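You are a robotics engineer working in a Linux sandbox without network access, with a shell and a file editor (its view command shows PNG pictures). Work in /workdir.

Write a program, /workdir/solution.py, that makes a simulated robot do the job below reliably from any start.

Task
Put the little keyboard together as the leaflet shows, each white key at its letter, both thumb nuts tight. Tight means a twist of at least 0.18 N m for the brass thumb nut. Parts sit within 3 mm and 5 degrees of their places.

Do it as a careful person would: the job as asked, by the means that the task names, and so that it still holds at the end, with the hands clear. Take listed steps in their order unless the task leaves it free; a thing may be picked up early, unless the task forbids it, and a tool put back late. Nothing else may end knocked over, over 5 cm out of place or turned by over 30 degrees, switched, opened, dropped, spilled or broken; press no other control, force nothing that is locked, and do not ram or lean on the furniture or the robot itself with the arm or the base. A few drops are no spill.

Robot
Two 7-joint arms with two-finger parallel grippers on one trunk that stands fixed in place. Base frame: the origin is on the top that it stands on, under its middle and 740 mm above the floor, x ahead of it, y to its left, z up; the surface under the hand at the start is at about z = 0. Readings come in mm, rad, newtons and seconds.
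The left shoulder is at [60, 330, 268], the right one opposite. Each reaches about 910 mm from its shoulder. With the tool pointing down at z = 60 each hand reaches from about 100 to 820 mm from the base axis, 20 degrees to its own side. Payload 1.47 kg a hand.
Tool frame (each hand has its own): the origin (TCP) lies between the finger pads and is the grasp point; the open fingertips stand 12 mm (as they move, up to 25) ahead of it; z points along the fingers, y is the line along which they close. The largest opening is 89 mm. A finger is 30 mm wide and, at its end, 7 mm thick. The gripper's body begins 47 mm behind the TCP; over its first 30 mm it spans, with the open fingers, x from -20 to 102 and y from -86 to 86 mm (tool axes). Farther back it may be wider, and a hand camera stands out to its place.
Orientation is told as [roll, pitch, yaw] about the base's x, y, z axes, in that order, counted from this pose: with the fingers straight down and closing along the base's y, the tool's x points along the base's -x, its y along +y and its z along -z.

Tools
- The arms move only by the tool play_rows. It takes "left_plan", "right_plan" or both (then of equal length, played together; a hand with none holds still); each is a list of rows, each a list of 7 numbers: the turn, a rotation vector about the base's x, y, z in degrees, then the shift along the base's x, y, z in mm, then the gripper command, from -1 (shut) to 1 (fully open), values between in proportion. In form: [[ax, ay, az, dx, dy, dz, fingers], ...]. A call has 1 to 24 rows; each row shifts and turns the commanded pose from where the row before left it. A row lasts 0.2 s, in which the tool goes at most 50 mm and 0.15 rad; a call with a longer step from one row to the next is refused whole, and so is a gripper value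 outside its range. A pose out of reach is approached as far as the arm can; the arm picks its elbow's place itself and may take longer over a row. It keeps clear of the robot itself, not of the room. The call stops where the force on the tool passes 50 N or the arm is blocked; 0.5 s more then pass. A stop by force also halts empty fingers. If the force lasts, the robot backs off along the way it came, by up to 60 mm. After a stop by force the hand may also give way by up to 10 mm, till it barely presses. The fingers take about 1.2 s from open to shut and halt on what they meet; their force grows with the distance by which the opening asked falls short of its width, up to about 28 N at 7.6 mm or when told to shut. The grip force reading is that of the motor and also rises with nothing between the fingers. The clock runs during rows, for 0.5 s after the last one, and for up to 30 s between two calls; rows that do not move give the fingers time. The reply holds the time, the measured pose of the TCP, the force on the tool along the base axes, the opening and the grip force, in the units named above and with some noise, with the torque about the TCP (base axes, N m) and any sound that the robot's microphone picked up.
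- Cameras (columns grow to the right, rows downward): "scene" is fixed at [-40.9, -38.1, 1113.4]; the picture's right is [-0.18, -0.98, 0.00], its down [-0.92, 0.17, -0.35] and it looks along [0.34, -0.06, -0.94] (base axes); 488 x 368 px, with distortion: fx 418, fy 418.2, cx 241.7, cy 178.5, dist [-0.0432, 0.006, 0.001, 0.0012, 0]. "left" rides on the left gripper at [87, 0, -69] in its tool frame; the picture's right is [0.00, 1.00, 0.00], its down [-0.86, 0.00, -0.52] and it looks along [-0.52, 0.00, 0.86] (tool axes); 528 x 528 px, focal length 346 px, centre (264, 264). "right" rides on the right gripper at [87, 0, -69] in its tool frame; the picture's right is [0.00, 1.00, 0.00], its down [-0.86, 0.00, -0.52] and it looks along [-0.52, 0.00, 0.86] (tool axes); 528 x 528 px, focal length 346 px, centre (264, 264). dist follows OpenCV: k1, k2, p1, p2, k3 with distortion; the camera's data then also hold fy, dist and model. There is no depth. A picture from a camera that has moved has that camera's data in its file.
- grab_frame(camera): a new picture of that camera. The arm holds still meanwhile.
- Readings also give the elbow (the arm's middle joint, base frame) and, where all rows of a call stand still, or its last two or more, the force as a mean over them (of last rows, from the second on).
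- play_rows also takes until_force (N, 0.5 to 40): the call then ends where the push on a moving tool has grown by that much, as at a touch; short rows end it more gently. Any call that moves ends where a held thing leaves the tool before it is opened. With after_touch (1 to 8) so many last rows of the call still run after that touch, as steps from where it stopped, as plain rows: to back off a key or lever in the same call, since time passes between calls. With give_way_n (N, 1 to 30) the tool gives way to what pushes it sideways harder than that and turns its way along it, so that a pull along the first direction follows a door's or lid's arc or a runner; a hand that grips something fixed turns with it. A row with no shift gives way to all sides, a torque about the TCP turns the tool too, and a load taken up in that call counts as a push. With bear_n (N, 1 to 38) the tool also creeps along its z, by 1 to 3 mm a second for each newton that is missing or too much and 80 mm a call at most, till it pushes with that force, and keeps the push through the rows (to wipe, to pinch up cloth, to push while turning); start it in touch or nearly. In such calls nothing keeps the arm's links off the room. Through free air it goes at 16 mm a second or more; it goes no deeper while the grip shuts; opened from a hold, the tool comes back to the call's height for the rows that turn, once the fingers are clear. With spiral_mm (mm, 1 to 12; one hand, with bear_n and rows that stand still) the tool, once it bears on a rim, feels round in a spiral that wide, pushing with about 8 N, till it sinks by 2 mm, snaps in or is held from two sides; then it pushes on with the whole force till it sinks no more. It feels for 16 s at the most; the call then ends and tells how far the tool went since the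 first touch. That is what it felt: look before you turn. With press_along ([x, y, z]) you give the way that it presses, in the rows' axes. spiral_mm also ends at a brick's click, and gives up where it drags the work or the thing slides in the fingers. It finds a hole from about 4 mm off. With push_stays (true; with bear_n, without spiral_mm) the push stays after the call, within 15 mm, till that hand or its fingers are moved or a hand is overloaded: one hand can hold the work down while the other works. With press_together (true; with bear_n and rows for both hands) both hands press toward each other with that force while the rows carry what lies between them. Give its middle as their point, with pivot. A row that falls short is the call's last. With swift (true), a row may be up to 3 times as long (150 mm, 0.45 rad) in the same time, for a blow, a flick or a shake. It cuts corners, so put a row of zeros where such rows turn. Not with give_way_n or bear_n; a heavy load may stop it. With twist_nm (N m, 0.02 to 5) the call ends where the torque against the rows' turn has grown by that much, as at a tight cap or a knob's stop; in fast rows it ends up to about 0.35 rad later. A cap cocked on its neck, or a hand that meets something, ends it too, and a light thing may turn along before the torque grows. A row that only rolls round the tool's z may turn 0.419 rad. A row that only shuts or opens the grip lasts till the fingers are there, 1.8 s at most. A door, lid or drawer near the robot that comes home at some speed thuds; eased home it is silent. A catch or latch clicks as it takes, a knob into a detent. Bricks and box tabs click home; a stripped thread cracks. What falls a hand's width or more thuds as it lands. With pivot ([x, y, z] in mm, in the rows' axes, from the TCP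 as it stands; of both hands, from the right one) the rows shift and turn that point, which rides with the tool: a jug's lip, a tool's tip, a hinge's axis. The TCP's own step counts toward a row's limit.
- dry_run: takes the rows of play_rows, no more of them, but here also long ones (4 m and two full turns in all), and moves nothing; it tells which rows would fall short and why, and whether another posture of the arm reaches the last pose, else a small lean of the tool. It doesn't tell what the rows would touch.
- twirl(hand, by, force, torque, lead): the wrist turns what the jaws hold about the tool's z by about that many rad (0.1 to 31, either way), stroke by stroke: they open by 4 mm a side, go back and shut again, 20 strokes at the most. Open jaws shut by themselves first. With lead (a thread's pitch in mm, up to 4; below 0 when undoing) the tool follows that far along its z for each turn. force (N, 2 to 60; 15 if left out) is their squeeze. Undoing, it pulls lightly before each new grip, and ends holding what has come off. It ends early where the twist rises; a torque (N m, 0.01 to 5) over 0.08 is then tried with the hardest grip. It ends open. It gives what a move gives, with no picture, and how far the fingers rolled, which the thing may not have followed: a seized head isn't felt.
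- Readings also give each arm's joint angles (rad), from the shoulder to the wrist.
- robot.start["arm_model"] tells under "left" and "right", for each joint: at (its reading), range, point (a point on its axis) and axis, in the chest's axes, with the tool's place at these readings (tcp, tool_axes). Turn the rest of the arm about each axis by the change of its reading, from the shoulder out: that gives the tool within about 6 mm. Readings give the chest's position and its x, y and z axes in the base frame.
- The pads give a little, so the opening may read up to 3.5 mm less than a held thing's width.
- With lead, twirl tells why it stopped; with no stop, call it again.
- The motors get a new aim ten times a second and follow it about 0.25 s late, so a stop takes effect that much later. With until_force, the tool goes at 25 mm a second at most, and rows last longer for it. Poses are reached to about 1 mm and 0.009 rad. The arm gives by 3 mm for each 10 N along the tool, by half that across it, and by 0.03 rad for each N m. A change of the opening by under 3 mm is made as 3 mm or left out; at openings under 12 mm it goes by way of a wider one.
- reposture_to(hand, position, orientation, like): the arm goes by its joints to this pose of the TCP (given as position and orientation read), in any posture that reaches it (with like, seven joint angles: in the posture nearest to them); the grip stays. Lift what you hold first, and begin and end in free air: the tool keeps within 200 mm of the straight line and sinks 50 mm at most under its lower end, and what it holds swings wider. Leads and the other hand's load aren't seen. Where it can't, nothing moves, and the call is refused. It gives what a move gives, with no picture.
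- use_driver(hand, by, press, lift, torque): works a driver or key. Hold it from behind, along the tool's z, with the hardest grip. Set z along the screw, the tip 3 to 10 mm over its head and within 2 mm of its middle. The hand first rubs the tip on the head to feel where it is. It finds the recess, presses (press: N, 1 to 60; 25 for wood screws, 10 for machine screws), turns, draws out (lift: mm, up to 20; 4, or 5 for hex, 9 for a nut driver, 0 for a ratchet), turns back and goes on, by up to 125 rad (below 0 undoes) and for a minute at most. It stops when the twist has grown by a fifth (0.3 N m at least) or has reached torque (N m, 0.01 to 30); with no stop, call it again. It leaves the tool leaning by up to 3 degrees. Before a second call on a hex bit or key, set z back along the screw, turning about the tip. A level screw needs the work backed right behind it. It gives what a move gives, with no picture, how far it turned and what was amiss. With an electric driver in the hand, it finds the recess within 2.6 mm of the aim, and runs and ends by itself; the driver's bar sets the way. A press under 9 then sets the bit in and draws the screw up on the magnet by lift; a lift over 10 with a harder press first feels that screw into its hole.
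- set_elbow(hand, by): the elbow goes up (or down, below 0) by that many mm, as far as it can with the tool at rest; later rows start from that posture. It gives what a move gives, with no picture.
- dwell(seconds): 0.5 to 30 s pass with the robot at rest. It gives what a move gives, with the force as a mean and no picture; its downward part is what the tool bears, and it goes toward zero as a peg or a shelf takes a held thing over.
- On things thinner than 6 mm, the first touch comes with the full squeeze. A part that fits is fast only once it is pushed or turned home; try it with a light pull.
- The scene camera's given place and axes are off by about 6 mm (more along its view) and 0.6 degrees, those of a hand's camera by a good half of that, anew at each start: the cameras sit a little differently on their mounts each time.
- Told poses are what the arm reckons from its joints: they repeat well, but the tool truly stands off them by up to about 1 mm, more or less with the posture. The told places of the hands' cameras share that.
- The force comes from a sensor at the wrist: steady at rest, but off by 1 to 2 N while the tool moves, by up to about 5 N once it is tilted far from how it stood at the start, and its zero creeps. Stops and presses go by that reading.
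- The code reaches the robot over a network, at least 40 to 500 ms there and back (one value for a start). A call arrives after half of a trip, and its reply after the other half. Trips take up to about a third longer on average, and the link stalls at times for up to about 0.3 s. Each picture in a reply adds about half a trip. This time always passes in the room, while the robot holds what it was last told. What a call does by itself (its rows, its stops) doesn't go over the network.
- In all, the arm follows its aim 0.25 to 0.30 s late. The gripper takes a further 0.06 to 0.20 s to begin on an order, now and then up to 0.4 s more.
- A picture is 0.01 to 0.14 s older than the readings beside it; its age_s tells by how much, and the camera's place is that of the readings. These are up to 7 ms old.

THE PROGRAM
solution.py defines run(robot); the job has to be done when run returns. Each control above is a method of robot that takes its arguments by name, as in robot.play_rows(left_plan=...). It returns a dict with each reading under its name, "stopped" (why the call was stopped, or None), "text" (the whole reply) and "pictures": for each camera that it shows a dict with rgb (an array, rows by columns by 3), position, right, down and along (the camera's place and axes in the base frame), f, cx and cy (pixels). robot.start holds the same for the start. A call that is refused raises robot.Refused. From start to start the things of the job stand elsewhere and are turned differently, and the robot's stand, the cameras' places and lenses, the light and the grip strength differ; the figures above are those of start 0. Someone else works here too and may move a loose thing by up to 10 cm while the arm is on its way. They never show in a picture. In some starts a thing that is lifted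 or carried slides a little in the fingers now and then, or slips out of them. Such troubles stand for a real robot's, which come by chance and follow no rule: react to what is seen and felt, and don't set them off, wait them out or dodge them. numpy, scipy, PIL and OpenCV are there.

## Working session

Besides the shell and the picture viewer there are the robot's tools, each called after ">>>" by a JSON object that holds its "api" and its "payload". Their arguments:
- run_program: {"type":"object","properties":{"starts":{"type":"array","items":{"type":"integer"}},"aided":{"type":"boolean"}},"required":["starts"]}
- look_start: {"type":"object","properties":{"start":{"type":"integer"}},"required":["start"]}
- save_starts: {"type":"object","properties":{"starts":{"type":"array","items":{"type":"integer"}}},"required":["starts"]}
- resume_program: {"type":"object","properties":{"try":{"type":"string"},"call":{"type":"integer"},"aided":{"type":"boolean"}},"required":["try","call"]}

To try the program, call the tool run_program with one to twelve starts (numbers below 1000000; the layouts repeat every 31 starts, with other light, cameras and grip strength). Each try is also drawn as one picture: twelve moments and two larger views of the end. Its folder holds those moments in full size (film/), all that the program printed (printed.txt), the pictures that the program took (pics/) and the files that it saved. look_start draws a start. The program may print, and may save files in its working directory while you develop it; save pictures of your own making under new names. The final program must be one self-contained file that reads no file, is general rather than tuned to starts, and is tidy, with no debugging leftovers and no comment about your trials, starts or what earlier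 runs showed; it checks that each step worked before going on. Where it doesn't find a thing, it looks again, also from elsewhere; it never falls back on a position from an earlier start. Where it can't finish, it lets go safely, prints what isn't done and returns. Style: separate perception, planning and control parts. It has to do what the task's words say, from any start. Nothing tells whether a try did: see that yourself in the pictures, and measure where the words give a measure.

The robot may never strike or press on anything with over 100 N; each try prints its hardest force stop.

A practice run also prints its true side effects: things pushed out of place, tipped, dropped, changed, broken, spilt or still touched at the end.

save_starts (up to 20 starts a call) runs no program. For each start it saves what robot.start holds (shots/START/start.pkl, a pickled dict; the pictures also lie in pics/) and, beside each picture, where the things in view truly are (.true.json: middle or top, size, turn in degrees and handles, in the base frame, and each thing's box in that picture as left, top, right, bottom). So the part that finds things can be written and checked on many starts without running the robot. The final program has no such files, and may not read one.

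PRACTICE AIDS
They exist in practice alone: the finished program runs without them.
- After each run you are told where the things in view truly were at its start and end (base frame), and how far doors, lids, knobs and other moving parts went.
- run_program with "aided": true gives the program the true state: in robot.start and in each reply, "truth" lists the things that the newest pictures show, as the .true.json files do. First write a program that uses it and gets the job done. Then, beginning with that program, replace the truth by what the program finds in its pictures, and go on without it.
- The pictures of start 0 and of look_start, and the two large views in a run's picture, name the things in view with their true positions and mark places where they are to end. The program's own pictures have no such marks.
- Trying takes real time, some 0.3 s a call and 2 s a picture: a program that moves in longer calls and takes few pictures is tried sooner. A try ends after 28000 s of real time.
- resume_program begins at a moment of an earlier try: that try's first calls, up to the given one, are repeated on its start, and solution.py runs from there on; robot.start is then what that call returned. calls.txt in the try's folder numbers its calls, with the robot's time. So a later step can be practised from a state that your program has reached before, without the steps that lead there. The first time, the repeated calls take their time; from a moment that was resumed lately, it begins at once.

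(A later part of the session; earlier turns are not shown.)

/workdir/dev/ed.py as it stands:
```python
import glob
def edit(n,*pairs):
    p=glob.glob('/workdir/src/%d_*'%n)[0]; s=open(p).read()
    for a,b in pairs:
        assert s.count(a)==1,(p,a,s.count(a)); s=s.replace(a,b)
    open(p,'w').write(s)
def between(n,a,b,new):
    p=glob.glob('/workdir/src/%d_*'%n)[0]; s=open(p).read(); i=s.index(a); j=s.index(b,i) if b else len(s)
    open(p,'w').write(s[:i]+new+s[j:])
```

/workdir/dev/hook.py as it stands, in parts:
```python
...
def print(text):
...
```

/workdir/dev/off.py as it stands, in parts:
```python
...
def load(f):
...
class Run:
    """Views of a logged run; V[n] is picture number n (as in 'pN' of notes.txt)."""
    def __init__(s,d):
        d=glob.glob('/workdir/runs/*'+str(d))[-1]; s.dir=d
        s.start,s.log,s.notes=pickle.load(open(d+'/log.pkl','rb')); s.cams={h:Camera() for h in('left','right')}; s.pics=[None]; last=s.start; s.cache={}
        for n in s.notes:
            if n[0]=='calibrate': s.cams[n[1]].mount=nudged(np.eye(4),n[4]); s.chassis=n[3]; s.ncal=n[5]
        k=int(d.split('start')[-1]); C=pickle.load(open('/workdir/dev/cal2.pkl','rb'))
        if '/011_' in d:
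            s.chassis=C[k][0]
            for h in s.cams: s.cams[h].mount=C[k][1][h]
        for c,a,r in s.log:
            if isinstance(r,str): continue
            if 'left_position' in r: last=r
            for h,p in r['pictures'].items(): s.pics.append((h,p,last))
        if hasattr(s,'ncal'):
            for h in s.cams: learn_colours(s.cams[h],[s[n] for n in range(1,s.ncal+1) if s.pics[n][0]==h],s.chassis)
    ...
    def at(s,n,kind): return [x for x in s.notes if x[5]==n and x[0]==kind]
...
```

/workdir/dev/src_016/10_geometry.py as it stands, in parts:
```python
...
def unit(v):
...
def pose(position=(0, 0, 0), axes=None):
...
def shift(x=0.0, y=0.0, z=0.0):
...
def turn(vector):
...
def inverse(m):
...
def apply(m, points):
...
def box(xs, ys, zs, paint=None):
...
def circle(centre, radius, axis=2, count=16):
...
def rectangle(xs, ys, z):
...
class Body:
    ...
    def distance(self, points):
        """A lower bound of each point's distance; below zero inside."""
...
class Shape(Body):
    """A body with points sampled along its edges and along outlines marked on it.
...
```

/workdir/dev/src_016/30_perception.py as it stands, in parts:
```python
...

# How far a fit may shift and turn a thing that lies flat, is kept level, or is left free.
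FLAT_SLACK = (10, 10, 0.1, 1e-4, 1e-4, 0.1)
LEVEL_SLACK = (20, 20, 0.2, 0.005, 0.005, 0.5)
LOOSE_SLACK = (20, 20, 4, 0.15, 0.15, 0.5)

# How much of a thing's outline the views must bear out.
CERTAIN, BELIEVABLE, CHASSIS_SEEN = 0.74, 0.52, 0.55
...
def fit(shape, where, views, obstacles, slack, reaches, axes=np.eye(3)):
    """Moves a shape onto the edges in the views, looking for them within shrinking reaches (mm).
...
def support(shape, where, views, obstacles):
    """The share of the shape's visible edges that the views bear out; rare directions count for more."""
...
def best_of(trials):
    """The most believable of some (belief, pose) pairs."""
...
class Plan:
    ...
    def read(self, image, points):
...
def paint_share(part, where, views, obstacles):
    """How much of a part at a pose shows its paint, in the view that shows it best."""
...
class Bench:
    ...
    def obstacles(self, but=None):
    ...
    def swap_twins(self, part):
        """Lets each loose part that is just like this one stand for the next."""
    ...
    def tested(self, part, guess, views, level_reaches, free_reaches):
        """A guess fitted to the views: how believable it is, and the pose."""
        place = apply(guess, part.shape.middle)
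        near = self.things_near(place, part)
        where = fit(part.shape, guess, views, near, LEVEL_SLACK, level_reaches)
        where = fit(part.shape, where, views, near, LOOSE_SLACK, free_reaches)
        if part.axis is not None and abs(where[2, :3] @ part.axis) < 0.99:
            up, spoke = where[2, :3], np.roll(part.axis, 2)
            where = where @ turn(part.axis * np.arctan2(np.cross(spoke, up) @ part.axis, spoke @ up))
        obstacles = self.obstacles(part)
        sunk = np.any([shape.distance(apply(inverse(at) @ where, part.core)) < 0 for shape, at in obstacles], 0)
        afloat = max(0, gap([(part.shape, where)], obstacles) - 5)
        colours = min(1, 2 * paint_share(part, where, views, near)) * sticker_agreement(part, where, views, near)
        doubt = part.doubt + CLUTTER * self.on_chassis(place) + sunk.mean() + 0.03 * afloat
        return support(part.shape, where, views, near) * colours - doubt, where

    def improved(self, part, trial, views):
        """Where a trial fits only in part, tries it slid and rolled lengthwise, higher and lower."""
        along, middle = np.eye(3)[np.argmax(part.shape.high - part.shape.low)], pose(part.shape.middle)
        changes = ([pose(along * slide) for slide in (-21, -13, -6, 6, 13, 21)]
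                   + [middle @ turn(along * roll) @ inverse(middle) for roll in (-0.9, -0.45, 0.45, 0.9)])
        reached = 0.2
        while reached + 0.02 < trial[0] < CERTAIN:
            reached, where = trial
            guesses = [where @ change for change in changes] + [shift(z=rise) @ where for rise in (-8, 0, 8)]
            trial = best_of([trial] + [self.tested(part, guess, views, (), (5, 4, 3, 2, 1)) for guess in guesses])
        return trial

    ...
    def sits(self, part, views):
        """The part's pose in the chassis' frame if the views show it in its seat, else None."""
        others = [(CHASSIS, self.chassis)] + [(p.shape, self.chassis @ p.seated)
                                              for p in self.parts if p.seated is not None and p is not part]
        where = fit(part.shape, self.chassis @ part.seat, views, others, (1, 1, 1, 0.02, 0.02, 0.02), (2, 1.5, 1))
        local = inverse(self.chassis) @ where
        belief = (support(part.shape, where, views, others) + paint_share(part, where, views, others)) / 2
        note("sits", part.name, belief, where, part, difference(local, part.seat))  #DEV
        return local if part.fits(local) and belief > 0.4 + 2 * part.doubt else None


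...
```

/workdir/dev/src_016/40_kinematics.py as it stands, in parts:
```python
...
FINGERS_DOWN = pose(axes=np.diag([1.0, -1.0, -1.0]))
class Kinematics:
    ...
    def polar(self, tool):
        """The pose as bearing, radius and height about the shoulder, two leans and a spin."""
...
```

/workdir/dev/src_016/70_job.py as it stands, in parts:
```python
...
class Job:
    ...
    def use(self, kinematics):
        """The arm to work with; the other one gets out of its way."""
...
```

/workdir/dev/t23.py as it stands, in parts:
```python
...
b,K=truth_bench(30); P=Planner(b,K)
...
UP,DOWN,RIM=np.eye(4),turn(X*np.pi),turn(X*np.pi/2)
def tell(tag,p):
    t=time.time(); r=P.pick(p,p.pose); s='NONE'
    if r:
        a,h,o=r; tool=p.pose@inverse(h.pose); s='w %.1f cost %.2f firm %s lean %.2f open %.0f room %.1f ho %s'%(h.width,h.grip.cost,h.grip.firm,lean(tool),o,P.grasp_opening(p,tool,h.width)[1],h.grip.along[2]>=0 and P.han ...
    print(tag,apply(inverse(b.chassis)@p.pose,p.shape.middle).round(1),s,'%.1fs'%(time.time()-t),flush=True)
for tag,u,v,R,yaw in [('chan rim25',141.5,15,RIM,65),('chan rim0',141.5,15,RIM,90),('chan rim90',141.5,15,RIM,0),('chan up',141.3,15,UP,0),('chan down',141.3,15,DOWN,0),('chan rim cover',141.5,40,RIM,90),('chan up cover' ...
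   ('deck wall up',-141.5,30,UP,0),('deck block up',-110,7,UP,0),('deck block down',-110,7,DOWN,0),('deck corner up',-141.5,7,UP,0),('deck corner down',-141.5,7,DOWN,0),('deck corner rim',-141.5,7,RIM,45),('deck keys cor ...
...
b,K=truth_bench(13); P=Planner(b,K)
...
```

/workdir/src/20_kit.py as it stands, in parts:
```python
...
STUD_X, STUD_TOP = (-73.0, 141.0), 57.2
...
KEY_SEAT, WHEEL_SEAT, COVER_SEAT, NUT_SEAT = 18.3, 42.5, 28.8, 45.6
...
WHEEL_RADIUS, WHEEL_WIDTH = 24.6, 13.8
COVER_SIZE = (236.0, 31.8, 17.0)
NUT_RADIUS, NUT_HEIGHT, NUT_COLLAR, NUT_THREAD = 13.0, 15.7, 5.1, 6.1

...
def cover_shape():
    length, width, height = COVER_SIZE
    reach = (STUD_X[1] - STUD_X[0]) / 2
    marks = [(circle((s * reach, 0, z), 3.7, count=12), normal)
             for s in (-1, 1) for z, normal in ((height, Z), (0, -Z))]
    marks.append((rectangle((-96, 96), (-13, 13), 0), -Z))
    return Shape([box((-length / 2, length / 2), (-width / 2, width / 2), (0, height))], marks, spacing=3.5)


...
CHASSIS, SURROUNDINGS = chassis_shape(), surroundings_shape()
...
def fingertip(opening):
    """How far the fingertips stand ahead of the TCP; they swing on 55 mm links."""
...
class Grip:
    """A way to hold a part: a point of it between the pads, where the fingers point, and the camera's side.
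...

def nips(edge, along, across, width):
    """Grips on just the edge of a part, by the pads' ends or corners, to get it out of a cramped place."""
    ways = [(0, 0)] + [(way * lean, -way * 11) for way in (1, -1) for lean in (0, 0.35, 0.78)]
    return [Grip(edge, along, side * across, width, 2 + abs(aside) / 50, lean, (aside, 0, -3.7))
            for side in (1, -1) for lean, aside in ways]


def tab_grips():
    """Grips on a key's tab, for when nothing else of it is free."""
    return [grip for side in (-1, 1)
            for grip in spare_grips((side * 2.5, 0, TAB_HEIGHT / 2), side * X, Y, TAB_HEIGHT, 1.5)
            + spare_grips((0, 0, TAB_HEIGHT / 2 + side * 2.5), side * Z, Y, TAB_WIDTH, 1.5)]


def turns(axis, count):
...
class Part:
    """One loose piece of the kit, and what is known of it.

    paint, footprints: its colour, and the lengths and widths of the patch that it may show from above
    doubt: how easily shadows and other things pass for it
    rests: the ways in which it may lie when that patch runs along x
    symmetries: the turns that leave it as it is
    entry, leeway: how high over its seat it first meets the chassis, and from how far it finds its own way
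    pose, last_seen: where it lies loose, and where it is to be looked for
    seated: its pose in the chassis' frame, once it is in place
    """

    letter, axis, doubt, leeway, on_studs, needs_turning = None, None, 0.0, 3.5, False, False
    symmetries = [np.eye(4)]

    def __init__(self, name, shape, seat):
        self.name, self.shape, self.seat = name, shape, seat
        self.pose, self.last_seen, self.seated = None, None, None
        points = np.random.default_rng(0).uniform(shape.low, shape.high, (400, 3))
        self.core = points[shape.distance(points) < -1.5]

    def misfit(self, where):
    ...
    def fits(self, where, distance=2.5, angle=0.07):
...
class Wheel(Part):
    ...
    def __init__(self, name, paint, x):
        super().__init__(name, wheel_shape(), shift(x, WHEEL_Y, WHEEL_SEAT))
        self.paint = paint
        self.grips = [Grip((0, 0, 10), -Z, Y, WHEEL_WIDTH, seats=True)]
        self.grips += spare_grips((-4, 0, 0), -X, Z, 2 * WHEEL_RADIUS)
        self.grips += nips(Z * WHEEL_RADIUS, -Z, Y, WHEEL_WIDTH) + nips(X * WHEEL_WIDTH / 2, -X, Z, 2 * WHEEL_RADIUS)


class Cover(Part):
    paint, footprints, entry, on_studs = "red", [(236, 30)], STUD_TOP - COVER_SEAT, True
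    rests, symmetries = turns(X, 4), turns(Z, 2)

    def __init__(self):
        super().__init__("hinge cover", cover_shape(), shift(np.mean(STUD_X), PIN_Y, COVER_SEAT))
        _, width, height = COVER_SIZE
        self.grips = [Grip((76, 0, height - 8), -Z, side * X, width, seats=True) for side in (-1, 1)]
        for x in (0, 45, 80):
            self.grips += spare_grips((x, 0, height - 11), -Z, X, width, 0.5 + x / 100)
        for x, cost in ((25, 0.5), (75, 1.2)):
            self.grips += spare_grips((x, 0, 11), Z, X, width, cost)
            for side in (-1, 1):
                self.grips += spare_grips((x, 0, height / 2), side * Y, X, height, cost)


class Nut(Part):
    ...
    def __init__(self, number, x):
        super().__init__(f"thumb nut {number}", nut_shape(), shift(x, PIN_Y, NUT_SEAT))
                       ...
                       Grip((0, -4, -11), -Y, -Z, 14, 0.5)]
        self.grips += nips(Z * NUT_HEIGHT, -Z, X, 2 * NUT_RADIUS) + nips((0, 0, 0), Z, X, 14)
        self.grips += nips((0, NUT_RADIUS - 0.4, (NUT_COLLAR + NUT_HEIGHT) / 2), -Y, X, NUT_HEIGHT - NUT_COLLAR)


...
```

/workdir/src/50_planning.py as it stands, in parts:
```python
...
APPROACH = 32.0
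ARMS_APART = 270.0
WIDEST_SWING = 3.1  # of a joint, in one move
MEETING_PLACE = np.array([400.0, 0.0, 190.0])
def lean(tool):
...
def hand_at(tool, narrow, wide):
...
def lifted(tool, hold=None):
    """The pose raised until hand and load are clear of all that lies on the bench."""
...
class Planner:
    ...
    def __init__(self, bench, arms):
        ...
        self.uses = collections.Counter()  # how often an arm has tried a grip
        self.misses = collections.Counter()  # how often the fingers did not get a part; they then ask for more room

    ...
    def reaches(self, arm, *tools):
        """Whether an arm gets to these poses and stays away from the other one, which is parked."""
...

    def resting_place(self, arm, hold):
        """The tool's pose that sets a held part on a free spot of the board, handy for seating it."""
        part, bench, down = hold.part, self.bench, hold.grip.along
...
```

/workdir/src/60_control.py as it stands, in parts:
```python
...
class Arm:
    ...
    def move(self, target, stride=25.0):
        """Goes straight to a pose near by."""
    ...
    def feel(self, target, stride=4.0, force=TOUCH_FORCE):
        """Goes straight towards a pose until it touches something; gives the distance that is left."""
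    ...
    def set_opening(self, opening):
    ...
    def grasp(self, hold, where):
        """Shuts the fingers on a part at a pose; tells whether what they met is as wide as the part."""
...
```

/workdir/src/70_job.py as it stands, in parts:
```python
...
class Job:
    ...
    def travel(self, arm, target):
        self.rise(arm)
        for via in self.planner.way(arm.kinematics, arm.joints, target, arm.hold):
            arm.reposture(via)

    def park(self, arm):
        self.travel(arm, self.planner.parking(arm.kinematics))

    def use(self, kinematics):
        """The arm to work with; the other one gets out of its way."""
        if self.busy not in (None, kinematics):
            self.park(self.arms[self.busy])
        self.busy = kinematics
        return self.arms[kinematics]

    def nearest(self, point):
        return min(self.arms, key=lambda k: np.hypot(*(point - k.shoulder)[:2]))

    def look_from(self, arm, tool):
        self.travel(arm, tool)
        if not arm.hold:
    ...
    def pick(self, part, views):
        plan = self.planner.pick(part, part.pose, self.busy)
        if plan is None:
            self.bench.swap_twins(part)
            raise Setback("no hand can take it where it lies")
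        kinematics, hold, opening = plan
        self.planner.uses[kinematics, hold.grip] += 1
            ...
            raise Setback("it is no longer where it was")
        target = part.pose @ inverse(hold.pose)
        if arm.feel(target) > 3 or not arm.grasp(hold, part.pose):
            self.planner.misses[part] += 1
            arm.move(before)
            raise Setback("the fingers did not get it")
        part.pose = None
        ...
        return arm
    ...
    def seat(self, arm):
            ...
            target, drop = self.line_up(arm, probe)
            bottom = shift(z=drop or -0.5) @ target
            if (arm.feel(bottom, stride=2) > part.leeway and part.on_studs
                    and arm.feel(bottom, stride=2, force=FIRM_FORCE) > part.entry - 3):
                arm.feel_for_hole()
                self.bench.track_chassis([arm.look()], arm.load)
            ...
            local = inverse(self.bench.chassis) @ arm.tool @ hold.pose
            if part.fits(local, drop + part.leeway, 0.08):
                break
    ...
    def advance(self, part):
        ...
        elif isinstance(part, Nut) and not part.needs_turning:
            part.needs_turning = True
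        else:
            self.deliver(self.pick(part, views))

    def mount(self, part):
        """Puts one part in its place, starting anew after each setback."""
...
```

```bash
cd /workdir; cat > dev/t25.py <<'E'
exec(open('dev/off.py').read())
def rim(x,y): return Shape([box((-118,118),(-15.9,15.9),(0,17),"rounded")],[(rectangle((-x,x),(-y,y),17),Z)],3.5)
R=Run('019_start1107')
for n in (153,178):
    x=R.at(n,'still')[0]; V=[R[n-2],R[n-1],R[n]]
    print([ (y,round(support(rim(96,y),x[3],V,[]),2)) for y in (12,12.5,13,13.3,13.6,14)])
    print([ (xx,round(support(rim(xx,13),x[3],V,[]),2)) for xx in (93,94,95,95.5,96,97)])
for d in sorted(glob.glob('/workdir/runs/01[23459]*')):
    if not os.path.exists(d+'/log.pkl'): continue
    R=Run(d.split('/')[-1]); o=[]
    for x in R.notes:
        if x[1]=='hinge cover' and x[0]=='still' and x[2]>.45:
            n=x[5]; o.append('p%d t%.0f %.2f'%(n,np.degrees(np.arccos(x[3][2,2])),support(rim(96,13),x[3],[R[n-2],R[n-1]],[])))
        if x[1]=='hinge cover' and x[0]=='down': last=x[4][2]
        if x[1]=='hinge cover' and x[0]=='sits': o.append('[%.0f sits %.2f]'%(last,x[2]))
    print(d[-13:],' '.join(o),flush=True)
E
timeout 570 python3 dev/t25.py
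```

```text
[(12, np.float64(0.7)), (12.5, np.float64(0.76)), (13, np.float64(0.67)), (13.3, np.float64(0.64)), (13.6, np.float64(0.57)), (14, np.float64(0.44))]
[(93, np.float64(0.46)), (94, np.float64(0.4)), (95, np.float64(0.58)), (95.5, np.float64(0.67)), (96, np.float64(0.67)), (97, np.float64(0.39))]
[(12, np.float64(0.66)), (12.5, np.float64(0.88)), (13, np.float64(0.84)), (13.3, np.float64(0.68)), (13.6, np.float64(0.51)), (14, np.float64(0.43))]
[(93, np.float64(0.62)), (94, np.float64(0.58)), (95, np.float64(0.66)), (95.5, np.float64(0.72)), (96, np.float64(0.84)), (97, np.float64(0.66))]
/012_start155 p138 t0 0.30 [-0 sits 0.90] [-0 sits 0.88]
/012_start159 
/012_start160 p214 t1 0.19 [1 sits 0.92] [1 sits 0.91]
/012_start164 p142 t5 0.30 [1 sits 0.91]
/012_start165 
/012_start167 p142 t0 0.23 [-0 sits 0.89]
/012_start169 p134 t4 0.45 p146 t0 0.41 [0 sits 0.93] [0 sits 0.85]
/012_start176 
/012_start178 
/012_start185 p138 t4 0.15 [0 sits 0.91] [0 sits 0.82]
/013_start187 p131 t0 0.35 [-0 sits 0.89] [-0 sits 0.80]
/013_start190 p140 t7 0.43 [-0 sits 0.91] [-0 sits 0.84]
/013_start191 p146 t0 0.38 [0 sits 0.91] [0 sits 0.85]
/013_start195 p133 t4 0.28 [0 sits 0.91] [0 sits 0.80]
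/013_start196 p146 t0 0.43 [-0 sits 0.92] [-0 sits 0.89]
/013_start198 p132 t0 0.22 [-0 sits 0.90] [-0 sits 0.86]
/013_start201 p133 t5 0.43 [0 sits 0.94] [0 sits 0.93]
/013_start204 
/013_start207 p140 t8 0.32 [0 sits 0.85] [0 sits 0.83]
/013_start209 p149 t0 0.30 p167 t0 0.31 p185 t0 0.33 [-0 sits 0.89] [-0 sits 0.90]
/013_start211 p128 t0 0.39 [1 sits 0.94] [1 sits 0.79]
/013_start214 p139 t5 0.39 [0 sits 0.94] [0 sits 0.81]
014_start1000 
014_start1008 
014_start1009 
014_start1012 
014_start1014 
014_start1017 p148 t0 0.25 p151 t0 0.28 [-0 sits 0.90] [-0 sits 0.82]
014_start1019 
/014_start995 
015_start1024 p162 t0 0.40 p179 t0 0.36 [-1 sits 0.94] [-1 sits 0.85]
015_start1027 p161 t6 0.41 p166 t180 0.00 p172 t90 0.46 [-0 sits 0.94] [-0 sits 0.89]
015_start1031 p156 t4 0.42 p159 t15 0.43 [0 sits 0.93] [0 sits 0.85]
015_start1035 p165 t0 0.22 p170 t180 0.00 p176 t90 0.34 [0 sits 0.94] [0 sits 0.87]
015_start1037 p142 t4 0.36 p145 t0 0.31 [1 sits 0.89] [1 sits 0.84]
015_start1041 
015_start1044 p162 t8 0.40 p179 t0 0.40 p293 t28 0.20 p323 t0 0.24 [11 sits 0.87] [11 sits 0.83]
015_start1046 p171 t0 0.35 p174 t20 0.38 [-0 sits 0.87] [-0 sits 0.88]
019_start1093 p154 t5 0.17 p182 t4 0.33 [-0 sits 0.96]
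019_start1099 p148 t5 0.16 p165 t9 0.36 [-0 sits 0.87]
019_start1105 p137 t4 0.38 p154 t21 0.36 [-0 sits 0.91]
019_start1107 p148 t8 0.04 p153 t1 0.68 p178 t0 0.87 p200 t0 0.89 p222 t0 0.90 p254 t0 0.81 p277 t0 0.78 p300 t0 0.76 [11 sits 0.73]
019_start1109 p153 t0 0.39 p170 t173 0.00 [11 sits 0.90]
019_start1111 p152 t0 0.44 p169 t0 0.37 [0 sits 0.96]
019_start1112 p145 t0 0.45 p148 t6 0.32 [0 sits 0.88]
019_start1114 
```

```bash
cd /workdir; cat > dev/t26.py <<'E'
exec(open('dev/off.py').read())
import collections
D=collections.defaultdict(list)
for d in sorted(glob.glob('/workdir/runs/%s*'%sys.argv[1])):
    if not os.path.exists(d+'/log.pkl'): continue
    R=Run(d.split('/')[-1]); seated={}; ch=R.chassis
    for x in R.notes:
        if x[0]=='chassis' and x[2]>.55: ch=x[3]
        if x[0]=='sits':
            p=PART[x[1]]; n=x[5]; again=x[1] in seated; V=[R[n-1],R[n]] if again else [R[n]]
            oth=[(CHASSIS,ch)]+[(PART[k].shape,ch@w) for k,w in seated.items() if k!=x[1]]
            s=[]
            for rise in (0,5,10):
                w=fit(p.shape,shift(z=rise)@ch@p.seat,V,oth,(1,1,1,.02,.02,.02),(2,1.5,1)); s.append((support(p.shape,w,V,oth),p.fits(inverse(ch)@w)))
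            m=max([a for a,f in s[1:] if not f] or [0])-s[0][0]
            D[type(p).__name__,again].append(m)
            if m>-.02: print(d[-13:],n,x[1],again,[round(float(a),2) for a,_ in s],flush=True)
            seated[x[1]]=inverse(ch)@x[3]
for k,v in D.items(): print(k,len(v),np.percentile(v,[5,50,95,100]).round(2))
E
(timeout 570 python3 dev/t26.py 013 > /tmp/a.txt &  timeout 570 python3 dev/t26.py 01[59] > /tmp/b.txt; wait); tail -32 /tmp/a.txt; tail -32 /tmp/b.txt
```

```text
/013_start196 166 thumb nut 2 True [0.85, 0.87, 0.55]
/013_start198 116 pitch wheel False [0.76, 0.8, 0.64]
/013_start198 125 modulation wheel False [0.75, 0.81, 0.51]
/013_start198 150 thumb nut 2 False [0.82, 0.82, 0.34]
/013_start198 152 black key 5 True [0.64, 0.62, 0.58]
/013_start198 152 thumb nut 2 True [0.69, 0.76, 0.45]
/013_start201 128 modulation wheel False [0.83, 0.83, 0.54]
/013_start201 153 pitch wheel True [0.79, 0.78, 0.53]
/013_start201 153 thumb nut 2 True [0.84, 0.88, 0.51]
/013_start207 135 modulation wheel False [0.77, 0.84, 0.65]
/013_start207 160 black key 4 True [0.66, 0.69, 0.66]
/013_start207 160 thumb nut 2 True [0.68, 0.72, 0.52]
/013_start209 137 pitch wheel False [0.87, 0.85, 0.54]
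/013_start209 196 thumb nut 1 False [0.78, 0.78, 0.39]
/013_start209 205 thumb nut 2 True [0.77, 0.84, 0.46]
/013_start211 145 thumb nut 1 False [0.82, 0.81, 0.34]
/013_start211 152 thumb nut 2 False [0.83, 0.81, 0.33]
/013_start211 154 hinge cover True [0.79, 0.82, 0.54]
/013_start214 123 pitch wheel False [0.81, 0.81, 0.53]
/013_start214 134 modulation wheel False [0.73, 0.85, 0.66]
/013_start214 136 pitch wheel True [0.79, 0.79, 0.46]
/013_start214 159 thumb nut 2 True [0.83, 0.85, 0.53]
('WhiteKey', False) 95 [-0.31 -0.21 -0.05 -0.03]
('BlackKey', False) 55 [-0.2  -0.12 -0.04 -0.03]
('Wheel', False) 22 [-0.05 -0.01  0.1   0.12]
('WhiteKey', True) 176 [-0.37 -0.15 -0.06 -0.02]
('BlackKey', True) 110 [-0.23 -0.13 -0.05  0.03]
('Wheel', True) 44 [-0.21 -0.09  0.01  0.05]
('Cover', False) 11 [-0.21 -0.16 -0.05 -0.05]
('Nut', False) 22 [-0.44 -0.28  0.    0.01]
('Cover', True) 11 [-0.12 -0.08  0.02  0.03]
('Nut', True) 22 [-0.27 -0.07  0.07  0.08]
015_start1037 163 thumb nut 1 False [0.82, 0.82, 0.4]
015_start1037 165 black key 5 True [0.76, 0.58, 0.74]
015_start1044 137 pitch wheel False [0.73, 0.77, 0.56]
015_start1044 351 thumb nut 1 False [0.8, 0.82, 0.33]
015_start1044 353 black key 1 True [0.75, 0.73, 0.7]
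015_start1044 353 pitch wheel True [0.78, 0.77, 0.4]
015_start1044 353 thumb nut 1 True [0.71, 0.74, 0.45]
015_start1046 159 pitch wheel False [0.72, 0.79, 0.71]
015_start1046 166 modulation wheel False [0.78, 0.79, 0.66]
015_start1046 190 black key 3 True [0.85, 0.83, 0.7]
019_start1093 125 pitch wheel False [0.8, 0.87, 0.54]
019_start1093 151 modulation wheel False [0.78, 0.85, 0.53]
019_start1099 131 pitch wheel False [0.73, 0.84, 0.65]
019_start1099 145 modulation wheel False [0.73, 0.85, 0.66]
019_start1105 120 pitch wheel False [0.84, 0.83, 0.72]
019_start1105 134 modulation wheel False [0.88, 0.86, 0.61]
019_start1107 117 pitch wheel False [0.87, 0.87, 0.57]
019_start1107 304 hinge cover False [0.55, 0.53, 0.85]
019_start1109 124 pitch wheel False [0.78, 0.83, 0.71]
019_start1109 150 modulation wheel False [0.83, 0.88, 0.55]
019_start1112 143 modulation wheel False [0.81, 0.84, 0.59]
019_start1114 137 pitch wheel False [0.87, 0.87, 0.64]
('WhiteKey', False) 127 [-0.32 -0.24 -0.04 -0.02]
('BlackKey', False) 80 [-0.21 -0.13 -0.05 -0.03]
('Wheel', False) 31 [-0.11  0.    0.09  0.12]
('WhiteKey', True) 119 [-0.37 -0.15 -0.06 -0.03]
('BlackKey', True) 75 [-0.25 -0.11 -0.02  0.03]
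('Wheel', True) 30 [-0.21 -0.09 -0.03 -0.01]
('Cover', False) 14 [-0.24 -0.12  0.09  0.3 ]
('Nut', False) 7 [-0.42 -0.    0.01  0.02]
('Cover', True) 7 [-0.19 -0.1  -0.06 -0.06]
('Nut', True) 7 [-0.26 -0.21 -0.04  0.02]
```

```bash
cd /workdir; cat > /tmp/e.py <<'E'
import sys; sys.path.insert(0,'/workdir/dev')
from ed import *
edit(20,('COVER_SIZE = (236.0, 31.8, 17.0)\n','COVER_SIZE, COVER_HOLLOW = (236.0, 31.8, 17.0), ((-96.0, 96.0), (-12.6, 12.6))\n'),
('''    marks.append((rectangle((-96, 96), (-13, 13), 0), -Z))
    return Shape([box((-length / 2, length / 2), (-width / 2, width / 2), (0, height))], marks, spacing=3.5)
''','''    marks.append((rectangle(*COVER_HOLLOW, 0), -Z))
    return Shape([box((-length / 2, length / 2), (-width / 2, width / 2), (0, height))], marks, spacing=3.5)


def upturned_hollow():
    """The long edges of the cover's hollow, where they show if its underside is taken for its top."""
    rim = rectangle(*COVER_HOLLOW, COVER_SIZE[2])
    return Shape([box(*COVER_HOLLOW, (0, COVER_SIZE[2]), "rounded")], [(rim[:2], Z), (rim[2:], Z)], spacing=5.0)
'''),
('''    doubt: how easily shadows and other things pass for it
''','''    doubt, telltale: how easily shadows and other things pass for it, and edges that it must not show
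'''),
('''    letter, axis, doubt, leeway, on_studs, needs_turning = None, None, 0.0, 3.5, False, False
''','''    letter, axis, doubt, telltale, leeway, on_studs, needs_turning = None, None, 0.0, None, 3.5, False, False
'''),
('''    rests, symmetries = turns(X, 4), turns(Z, 2)
''','''    rests, symmetries, telltale = turns(X, 4), turns(Z, 2), upturned_hollow()
'''))
edit(30,('''        return support(part.shape, where, views, near) * colours - doubt, where
''','''        if part.telltale:
            doubt += 0.5 * max(0, support(part.telltale, where, views, near) - 0.15)
        return support(part.shape, where, views, near) * colours - doubt, where
'''),
('for roll in (-0.9, -0.45, 0.45, 0.9)])','for roll in (-0.9, -0.45, 0.45, 0.9, np.pi)])'),
('''        """The part's pose in the chassis' frame if the views show it in its seat, else None."""
''','''        """The part's pose in the chassis' frame if the views show it in its seat rather than above, else None."""
'''),
('''        where = fit(part.shape, self.chassis @ part.seat, views, others, (1, 1, 1, 0.02, 0.02, 0.02), (2, 1.5, 1))
        local = inverse(self.chassis) @ where
        belief = (support(part.shape, where, views, others) + paint_share(part, where, views, others)) / 2
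''','''        fits = [fit(part.shape, shift(z=rise) @ self.chassis @ part.seat, views, others, SEAT_SLACK, (2, 1.5, 1))
                for rise in (0, 5, 10)]
        edges, where = best_of((support(part.shape, at, views, others) - 0.18 * (at is not fits[0]), at) for at in fits)
        local = inverse(self.chassis) @ where
        belief = (edges + paint_share(part, where, views, others)) / 2
'''),
('''that lies flat, is kept level, or is left free.
''','''that lies flat, is kept level, is left free, or sits in its seat.
'''),
('''LOOSE_SLACK = (20, 20, 4, 0.15, 0.15, 0.5)
''','''LOOSE_SLACK = (20, 20, 4, 0.15, 0.15, 0.5)
SEAT_SLACK = (1, 1, 1, 0.02, 0.02, 0.02)
'''))
E
python3 /tmp/e.py
sed -i '3,7d; s/support(rim(96,13),/support(Cover.telltale,/' dev/t25.py
cat > dev/t27.py <<'E'
exec(open('dev/off.py').read())
import pickle
for a in sys.argv[2:]:
    st,log,N=pickle.load(open(glob.glob('runs/*'+a)[-1]+'/log.pkl','rb')); print('\n==',a,end=''); on=False; k=0
    for x in N:
        if x[0] in('chassis','calibrate') and x[2]>.3: ch=x[3]
        if sys.argv[1] not in str(x[1]): continue
        p=PART[x[1]]
        if x[0]=='DROP': on=True; k=0; print('\nDROP',end=' '); seen=None
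        if not on or x[3] is None: continue
        l=inverse(ch)@x[3]; t=np.degrees(np.arccos(np.clip(l[2,:3]@(p.axis if p.axis is not None else Z),-1,1))); s='%s t%.0f'%(apply(l,p.shape.middle).round().astype(int).tolist(),t)
        if k>14: continue
        if x[0]=='search' and x[2]>.52 and seen is None: print('s%d %.2f %s'%(x[5],x[2],s),end='; '); seen=1
        if x[0]=='still': print('p%d %.2f %s'%(x[5],x[2],s),end='; '); k+=1
        if x[0]=='grasp': print('G%.1f L%.1f'%(x[2],lean(x[3])),end='; '); k+=1
E
python3 dev/t27.py "nut 1" 1093 1099 1105 1107 1109 1111 1112 | tr -d ','; python3 dev/t27.py "modul" 1114 | tr -d ','
```

```text
== 1093
DROP s205 0.88 [-21 110 12] t13; p208 0.72 [-22 109 8] t0; G26.0 L0.0; p212 0.79 [4 -157 8] t0; G25.6 L0.0; 
DROP s226 0.71 [142 38 28] t90; p229 0.78 [142 39 28] t89; G10.1 L0.4; G25.3 L0.8; 
DROP s245 0.68 [-102 19 22] t5; p248 0.76 [-101 19 23] t0; G25.6 L0.0; 
DROP s262 0.76 [-160 13 43] t20; p265 0.81 [-159 13 42] t3; G25.3 L0.0; 
DROP s267 0.85 [-37 -148 13] t89; p270 0.82 [-38 -148 13] t90; G13.7 L0.0; G25.6 L0.8; 
DROP s286 0.76 [18 -54 43] t179; p289 0.68 [18 -54 44] t180; G12.3 L0.0; G25.6 L1.6; 
DROP s305 0.75 [-105 18 25] t36; p308 0.79 [-105 17 25] t37; G26.0 L0.6; 
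== 1099
DROP s200 0.73 [53 -45 45] t4; p203 0.81 [52 -45 45] t0; G25.9 L0.0; 
DROP s217 0.77 [110 35 45] t2; p220 0.63 [110 35 45] t0; G23.5 L0.7; p224 0.63 [108 36 45] t0; G25.2 L0.7; p228 0.68 [109 36 45] t0; G0.0 L0.7; p245 0.76 [100 41 46] t14; G25.7 L0.2; 
DROP s259 0.71 [-30 -61 45] t36; p262 0.77 [-29 -60 48] t35; G25.7 L0.6; p279 0.81 [-37 -63 44] t0; G25.7 L0.0; 
DROP s293 0.59 [-119 68 21] t13; p296 0.73 [-120 70 20] t13; G25.7 L0.2; 
DROP s310 0.60 [-115 28 20] t4; p313 0.74 [-114 28 23] t0; G25.7 L0.0; 
DROP s327 0.54 [24 -15 49] t53; p330 0.65 [25 -15 48] t57; G25.2 L0.3; p334 0.75 [-359 69 8] t180; G13.2 L0.0; G25.9 L1.6; 
DROP s350 0.56 [-126 66 27] t10; p353 0.74 [-127 67 20] t13; G25.9 L0.2; 
== 1105
DROP s191 0.80 [85 -5 57] t0; p194 0.85 [85 -5 56] t0; G25.9 L0.0; 
DROP s208 0.78 [17 -39 43] t178; p211 0.77 [17 -38 44] t180; G13.7 L0.0; G25.6 L1.6; 
DROP s227 0.71 [73 8 53] t31; p230 0.78 [73 8 53] t35; G25.6 L0.3; p234 0.72 [73 7 53] t31; G25.2 L0.2; p238 0.74 [72 7 53] t31; G25.2 L0.2; p242 0.76 [72 7 53] t30; G25.2 L0.2; p255 0.84 [72 8 53] t27; G25.2 L0.1; p259 0.83 [-78 -154 8] t0; G25.9 L0.0; 
DROP s273 0.86 [-208 -248 1] t89; p276 0.84 [-208 -248 2] t90; G25.2 L0.9; p280 0.81 [-360 72 8] t0; G25.9 L0.0; 
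DROP s294 0.63 [138 -61 39] t108; p299 0.83 [198 -170 8] t0; G25.9 L0.0; 
DROP s301 0.86 [-199 60 8] t179; p304 0.87 [-198 61 8] t180; G13.1 L0.0; G25.9 L1.6; 
DROP s320 0.82 [-107 17 21] t179; p323 0.88 [-107 17 23] t180; G12.4 L0.0; G25.6 L1.6; 
== 1107
DROP s325 0.67 [44 66 57] t91; p328 0.81 [44 66 58] t90; G19.2 L0.0; p331 0.78 [40 68 58] t90; G19.2 L0.0; p334 0.68 [38 70 58] t90; G18.1 L0.0; p337 0.79 [44 69 58] t90; G25.1 L0.0; p349 0.75 [44 69 58] t90; G25.1 L0.0; p352 0.75 [39 73 58] t90; G25.1 L0.0; p355 0.70 [38 75 57] t83; p358 0.54 [38 76 58] t90; G12.7 L0.0; 
DROP s374 0.75 [-105 33 22] t179; p377 0.75 [-105 33 23] t180; G0.0 L0.0; p394 0.71 [-120 38 23] t180; G13.5 L0.0; p398 0.83 [63 -155 8] t180; G13.2 L0.0; G25.7 L1.6; 
DROP s414 0.73 [-16 -39 45] t5; p417 0.72 [-17 -38 45] t0; G25.7 L0.4; p421 0.71 [-17 -38 45] t0; G25.1 L0.3; p425 0.72 [-17 -38 45] t0; G25.1 L0.4; p429 0.72 [-17 -37 45] t0; G25.7 L0.3; p442 0.78 [-17 -38 45] t0; G25.7 L0.4; p446 0.73 [-16 -37 45] t0; G25.7 L0.4; p450 0.79 [63 -157 9] t0; G25.7 L0.0; 
DROP s464 0.75 [112 -29 44] t5; p467 0.82 [110 -29 44] t0; G25.1 L0.0; 
DROP s481 0.66 [-97 31 22] t5; p484 0.61 [-97 31 23] t0; G25.1 L0.0; 
DROP s498 0.70 [-42 66 56] t36; p501 0.69 [-43 66 55] t36; G0.0 L0.1; p504 0.67 [-43 69 55] t37; p507 0.69 [-44 67 55] t38; G22.7 L0.0; p510 0.69 [-42 69 55] t38; p522 0.70 [-42 68 56] t39; p525 0.75 [-42 68 56] t39; p528 0.83 [-42 68 56] t37; p531 0.82 [-42 68 56] t37; p534 0.65 [-42 68 56] t38; G0.0 L0.0; p546 0.60 [-39 69 55] t38; p549 0.82 [-39 67 55] t37; p552 0.58 [-39 67 55] t37; 
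== 1109
DROP s207 0.76 [125 -47 44] t2; p210 0.88 [125 -47 44] t0; G25.5 L0.0; 
DROP s212 0.82 [-214 -145 13] t91; p236 0.81 [-211 -141 13] t90; G13.3 L0.0; G25.2 L0.8; 
DROP s252 0.64 [-32 39 49] t52; p278 0.71 [-28 40 52] t128; G12.8 L0.7; G26.1 L0.8; 
DROP s284 0.55 [-97 62 24] t24; p287 0.74 [-98 61 24] t32; G25.5 L0.6; p291 0.83 [-61 -157 8] t0; G26.1 L0.0; 
DROP s305 0.60 [-48 -34 45] t8; p308 0.86 [-47 -34 46] t13; G25.5 L0.2; 
DROP s322 0.79 [26 47 56] t2; p325 0.86 [27 46 56] t0; G26.1 L0.0; 
DROP s339 0.77 [-29 -40 49] t89; p342 0.65 [-29 -40 49] t90; G0.0 L0.9; p360 0.74 [-21 -34 49] t90; G9.9 L0.3; p364 0.87 [-1 -157 13] t90; G12.5 L0.0; G25.5 L0.8; 
== 1111
DROP s206 0.74 [46 45 54] t50; p209 0.68 [46 45 54] t51; G25.2 L0.2; p213 0.66 [46 45 54] t49; G25.2 L0.2; p217 0.67 [46 45 54] t51; G25.2 L0.2; p221 0.68 [46 45 54] t52; G25.2 L0.2; p234 0.79 [46 46 54] t53; G23.7 L0.2; p238 0.85 [-279 23 8] t0; G25.5 L0.0; 
DROP s252 0.56 [138 25 29] t38; p257 0.84 [274 -206 7] t0; G26.0 L0.0; p261 0.80 [61 -155 7] t0; G25.2 L0.0; 
DROP s275 0.57 [-4 -78 43] t108; 
== 1112
DROP s184 0.73 [-138 15 22] t7; p189 0.84 [239 -132 8] t0; G26.1 L0.0; 
DROP s203 0.71 [89 63 55] t3; p206 0.79 [89 63 54] t0; G25.5 L0.0; 
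DROP s220 0.74 [-139 49 27] t89; p223 0.75 [-139 49 28] t90; G10.4 L0.3; G23.5 L1.0; p229 0.81 [-46 -28 49] t56; G26.1 L0.6; p233 0.79 [-3 -154 8] t0; G26.1 L0.0; 
DROP s247 0.78 [17 66 55] t2; p250 0.79 [17 66 54] t0; G25.5 L0.0; 
DROP s252 0.74 [59 -44 45] t3; p253 0.74 [59 -44 44] t0; G26.1 L0.0; 
DROP s267 0.61 [145 21 36] t92; p281 0.76 [143 19 29] t90; G9.9 L0.0; p285 0.75 [46 -134 9] t180; G13.6 L0.0; G25.2 L1.6; 
DROP s301 0.81 [-93 34 22] t180; p304 0.75 [-92 34 23] t180; G13.6 L0.0; G25.5 L1.6; 
== 1114
DROP s154 0.78 [-86 35 29] t159; p159 0.81 [-86 35 29] t159; p162 0.83 [-86 35 29] t159; p165 0.82 [-86 35 29] t159; p177 0.80 [-86 35 29] t159; p180 0.85 [-85 35 30] t157; p183 0.84 [-85 35 30] t157; p186 0.84 [-85 35 30] t157; p189 0.82 [-85 35 29] t158; p201 0.84 [-86 35 29] t160; p206 0.87 [-86 35 29] t160; 
```

```bash
cd /workdir; timeout 570 python3 dev/t25.py | sed 's/\[[^]]*\]//g' | grep -o "t[0-9]* [01]\.[0-9]*" | awk '{print $2}' | sort -n | tr '\n' ' '
```

```text
0.00 0.00 0.00 0.00 0.00 0.00 0.00 0.00 0.00 0.00 0.00 0.00 0.00 0.00 0.00 0.00 0.00 0.00 0.00 0.00 0.00 0.00 0.00 0.00 0.00 0.00 0.00 0.01 0.01 0.01 0.01 0.01 0.01 0.01 0.01 0.02 0.02 0.02 0.02 0.03 0.03 0.03 0.04 0.04 0.04 0.04 0.04 0.04 0.05 0.06 0.12 0.12 0.22 0.74 0.92 0.93 0.94 0.94 0.94 0.96 
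```

```bash
cd /workdir; cat > /tmp/e.py <<'E'
import sys; sys.path.insert(0,'/workdir/dev')
from ed import *
between(20,'def nips(','def tab_grips','''def nips(edge, along, across, width, bites):
    """Grips on just the edge of a part, by the pads' ends or corners, to get it out of a cramped place."""
    ways = [(0, 0)] + [(way * lean, -way * 10.5) for way in (1, -1) for lean in (0, 0.35, 0.78)]
    return [Grip(edge, along, side * across, width, 0.6 + 8 / bite + abs(aside) / 50, lean, (aside, 0, -bite))
            for side in (1, -1) for lean, aside in ways for bite in bites]


''')
edit(20,('''        self.grips += nips(Z * WHEEL_RADIUS, -Z, Y, WHEEL_WIDTH) + nips(X * WHEEL_WIDTH / 2, -X, Z, 2 * WHEEL_RADIUS)
''','''        self.grips += nips(Z * WHEEL_RADIUS, -Z, Y, WHEEL_WIDTH, (6, 12))
        self.grips += nips(X * WHEEL_WIDTH / 2, -X, Z, 2 * WHEEL_RADIUS, (5, 9))
'''),
('''        self.grips += nips(Z * NUT_HEIGHT, -Z, X, 2 * NUT_RADIUS) + nips((0, 0, 0), Z, X, 14)
        self.grips += nips((0, NUT_RADIUS - 0.4, (NUT_COLLAR + NUT_HEIGHT) / 2), -Y, X, NUT_HEIGHT - NUT_COLLAR)
''','''        self.grips += nips(Z * NUT_HEIGHT, -Z, X, 2 * NUT_RADIUS, (4, 6, 9)) + nips((0, 0, 0), Z, X, 14, (4,))
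        self.grips += nips((0, NUT_RADIUS, (NUT_COLLAR + NUT_HEIGHT) / 2), -Y, X, NUT_HEIGHT - NUT_COLLAR, (4, 5.5))
'''),
('''    paint, footprints, entry, on_studs = "red", [(236, 30)], STUD_TOP - COVER_SEAT, True
''','''    paint, footprints, entry, leeway, on_studs = "red", [(236, 30)], STUD_TOP - COVER_SEAT, 15.0, True
'''))
edit(50,('''ARMS_APART = 270.0
''','''DRAG_LENGTH = 18.0
ARMS_APART = 270.0
'''),
('# how often the fingers did not get a part; they then ask for more room','# how often in a row a part was not got; grips then ask for more room'),
('''    def resting_place(self, arm, hold):
''','''    def dragging(self, part):
        """How shut fingertips drag a hemmed-in part into the open: the arm, its pose on the part, and the shift."""
        def blocked(places):
            return np.any([shape.distance(apply(inverse(where), places)) < 0
                           for shape, where in self.bench.obstacles(part)], 0).mean()

        points, axes = apply(part.pose, part.shape.points), self.bench.chassis[:3, :3]
        top = np.r_[points.mean(0)[:2], points[:, 2].max()]
        around = points + 15 * unit((points - top) * (1, 1, 0)) + 2 * Z
        step = min(circle(0, DRAG_LENGTH) @ axes.T, key=lambda s: blocked(around + s) + 5 * blocked(points + 2 * Z + s))
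        options = []
        for arm, way, ahead in itertools.product(self.arms, turns(Z, 8), (0, 0.3)):
            tool = pose(top + ahead * step + Z * fingertip(0), axes) @ way @ FINGERS_DOWN
            if self.reaches(arm, tool, pose(step) @ tool, lifted(tool)):
                room = self.room(hand_at(tool, 0, 0) + hand_at(pose(step) @ tool, 0, 0), part)
                if room > 1 and blocked(around):
                    options.append((min(room, 5) - ahead - 0.1 * abs(arm.polar(tool)[5]), arm, tool, step))
        return max(options, key=lambda o: o[0])[1:] if options else None

    def resting_place(self, arm, hold):
'''))
edit(70,('''        if plan is None:
            self.bench.swap_twins(part)
''','''        if plan is None:
            self.planner.misses[part] += 2
            self.bench.swap_twins(part)
'''),
('''        target = part.pose @ inverse(hold.pose)
        if arm.feel(target) > 3 or not arm.grasp(hold, part.pose):
            self.planner.misses[part] += 1
''','''        self.planner.misses[part] += 1
        if arm.feel(part.pose @ inverse(hold.pose)) > 3 or not arm.grasp(hold, part.pose):
'''),
('''        self.rise(arm)
        return arm

    def measure_hold''','''        self.rise(arm)
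        self.planner.misses[part] = 0
        return arm

    def drag(self, part):
        """Sets the shut fingertips on a part that cannot be taken, and slides it away from what hems it in."""
        self.planner.misses[part] = 1
        plan = self.planner.dragging(part)
        if plan is not None:
            kinematics, tool, step = plan
            arm = self.use(kinematics)
            self.travel(arm, lifted(tool))
            arm.set_opening(0)
            arm.feel(shift(z=-6) @ tool)
            arm.move(shift(z=-1.5) @ arm.aim)
            arm.feel(pose(step) @ arm.aim, stride=3, force=FIRM_FORCE)
            part.pose, part.last_seen = None, pose(step) @ part.pose

    def measure_hold'''),
('''            bottom = shift(z=drop or -0.5) @ target
            if (arm.feel(bottom, stride=2) > part.leeway and part.on_studs
                    and arm.feel(bottom, stride=2, force=FIRM_FORCE) > part.entry - 3):
''','''            bottom, leeway = shift(z=drop or -0.5) @ target, max(drop + Part.leeway, part.leeway)
            if (drop + arm.feel(bottom, stride=2) > leeway and part.on_studs
                    and drop + arm.feel(bottom, stride=2, force=FIRM_FORCE) > part.entry - 3):
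'''),
('part.fits(local, drop + part.leeway, 0.08)','part.fits(local, leeway, 0.08)'),
('''            part.needs_turning = True
        else:
''','''            part.needs_turning = True
        elif self.planner.misses[part] > 3:
            self.drag(part)
        else:
'''))
E
python3 /tmp/e.py
python3 - <<'E'
s=open('/workdir/dev/t23.py').read()
s=s.replace("    print(tag,","    else:\n        d=P.dragging(p); s+=' drag %s'%(d and ((inverse(b.chassis)@d[1])[:3,[0,3]].T.round(1).tolist(),(b.chassis[:3,:3].T@d[2]).round()),)\n    print(tag,")
s=s.replace("('chan rim25'","('chan t38',139,25,turn(Y*.66),0),('deck 1112',-138,15,UP,0),('chan rim25'")
open('/workdir/dev/t23.py','w').write(s)
E
python3 dev/t23.py | head -20; grep -B9 -A3 "black key 1: it cannot" runs/019_start1114/notes.txt | cut -c1-150;  grep -B4 -A2 "black key 3: it left" runs/019_start1099/notes.txt | cut -c1-150
```

```text
chan t38 [139.   25.   30.4] w 26.0 cost 1.70 firm False lean 0.66 open 31 room 1.4 ho False 4.6s
deck 1112 [-138.    15.    22.7] NONE drag ([[0.0, 1.0, 0.0], [-138.0, 15.0, 54.8]], array([17.,  7.,  0.])) 15.5s
chan rim25 [141.5  15.   27.6] w 10.6 cost 2.60 firm False lean 0.00 open 29 room -0.4 ho False 1.6s
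chan rim0 [141.5  15.   27.6] w 10.6 cost 2.60 firm False lean 0.00 open 29 room -0.4 ho False 1.4s
chan rim90 [141.5  15.   27.6] w 10.6 cost 3.59 firm False lean 0.78 open 29 room 6.8 ho True 3.8s
chan up [141.3  15.   22.7] w 26.0 cost 2.92 firm False lean 0.78 open 44 room 0.9 ho False 7.1s
chan down [141.3  15.   22.7] w 14.0 cost 3.59 firm False lean 0.78 open 32 room 0.5 ho True 2.1s
chan rim cover [141.5  40.   27.6] w 10.6 cost 2.81 firm False lean 0.00 open 29 room -0.4 ho False 1.3s
chan up cover [141.3  40.   22.7] NONE drag ([[0.0, 1.0, 0.0], [141.3, 34.6, 54.8]], array([ -0., -18.,   0.])) 8.1s
deck wall up [-141.5   30.    22.7] w 26.0 cost 1.70 firm False lean 0.00 open 39 room 6.0 ho False 5.5s
deck block up [-110.     7.    22.7] w 26.0 cost 1.70 firm False lean 0.00 open 44 room 6.5 ho False 4.6s
deck block down [-110.     7.    22.7] w 14.0 cost 2.81 firm False lean 0.00 open 32 room 9.0 ho True 1.2s
deck corner up [-141.5    7.    22.7] NONE drag ([[1.0, 0.0, 0.0], [-136.5, 9.1, 54.8]], array([17.,  7.,  0.])) 15.2s
deck corner down [-141.5    7.    22.7] NONE drag ([[1.0, 0.0, 0.0], [-136.5, 9.1, 54.8]], array([17.,  7.,  0.])) 4.0s
deck corner rim [-141.5    7.    53.9] w 14.0 cost 0.50 firm True lean 0.00 open 32 room 4.7 ho True 0.4s
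deck keys corner [-73.5  40.   22.7] NONE drag ([[1.0, 0.0, 0.0], [-78.5, 37.9, 54.8]], array([-17.,  -7.,   0.])) 15.4s
gap up [10.3 10.  43.9] w 26.0 cost 0.00 firm True lean 0.00 open 44 room -0.4 ho False 0.6s
gap down [10.3 10.  43.9] w 14.0 cost 0.50 firm True lean 0.00 open 32 room -0.2 ho True 0.3s
mat front up [   0.  -105.     7.8] w 26.0 cost 1.70 firm False lean 0.00 open 44 room 6.7 ho False 3.3s
mat rim [   0.  -105.    12.8] w 14.0 cost 0.50 firm True lean 0.52 open 19 room 0.8 ho True 0.7s
  #228 p71 chassis  0.84 [445.4, 199.9, 11.6] yaw -90.1 tilt 0.0
  #228 p71 sits white key C' 0.95 [447.3, 84.2, 38.4] yaw -90.0 tilt 0.2 d [-0.7, 0.1, -0.5] [0, 3, 3]
  #233 p73 search black key 1 0.71 [444.4, -173.3, 26.3] yaw -129.4 tilt 1.6
  #237 p74 still black key 1 0.79 [444.6, -173.4, 25.9] yaw -129.6 tilt 0.0
  #239 p74 grasp black key 1 12.00 [434.5, -166.0, 55.5] yaw -39.9 tilt 179.6
  #243 p75 inhand black key 1 0.89 [471.0, 239.9, 114.7] yaw -89.9 tilt 1.5 d [-0.2, -0.1, -0.0] [23, 0, -1]
  #243 p75 chassis  0.71 [446.1, 200.5, 11.7] yaw -90.2 tilt 0.0
  #245 p76 inhand black key 1 0.83 [472.4, 240.1, 76.1] yaw -90.5 tilt 0.6 d [0.0, -0.2, -0.0] [9, 0, 0]
  #245 p76 chassis  0.68 [446.1, 200.8, 11.7] yaw -90.2 tilt 0.0
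black key 1: it cannot be seated as it is held
  #250 stopped: stopped in row 11 (right hand): the force on the tool changed by as mu
  #258 p78 search black key 1 0.69 [432.4, -160.4, 26.0] yaw -45.3 tilt 0.5
  #262 p79 still black key 1 0.84 [432.2, -160.3, 25.8] yaw -45.4 tilt 0.0
  #318 p100 search black key 3 0.61 [492.6, -501.8, 26.6] yaw -90.3 tilt 5.6
  #322 p101 still black key 3 0.73 [492.5, -501.6, 26.5] yaw -90.4 tilt 5.7
  #324 p101 grasp black key 3 12.00 [480.1, -498.9, 55.6] yaw -0.2 tilt 174.5
  #325 stopped: stopped in row 3 (right hand): the held thing left the tool; the comma
black key 3: it left the fingers
  #332 p103 search black key 3 0.63 [487.9, -502.5, 25.5] yaw -89.9 tilt 4.9
  #336 p104 still black key 3 0.83 [487.5, -501.8, 25.8] yaw -90.5 tilt 0.0Traceback (most recent call last):
  File "/workdir/dev/t23.py", line 21, in <module>
    for m in range(3): P.misses[p]=m; tell('black misses %d'%m,p)
                                      ~~~~^^^^^^^^^^^^^^^^^^^^^^^
  File "/workdir/dev/t23.py", line 12, in tell
    print(tag,apply(inverse(b.chassis)@p.pose,p.shape.middle).round(1),s,'%.1fs'%(time.time()-t),flush=True)
    ~~~~~^^^^^^^^^^^^^^^^^^^^^^^^^^^^^^^^^^^^^^^^^^^^^^^^^^^^^^^^^^^^^^^^^^^^^^^^^^^^^^^^^^^^^^^^^^^^^^^^^^^
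BrokenPipeError: [Errno 32] Broken pipe
Exception ignored on flushing sys.stdout:
BrokenPipeError: [Errno 32] Broken pipe
```

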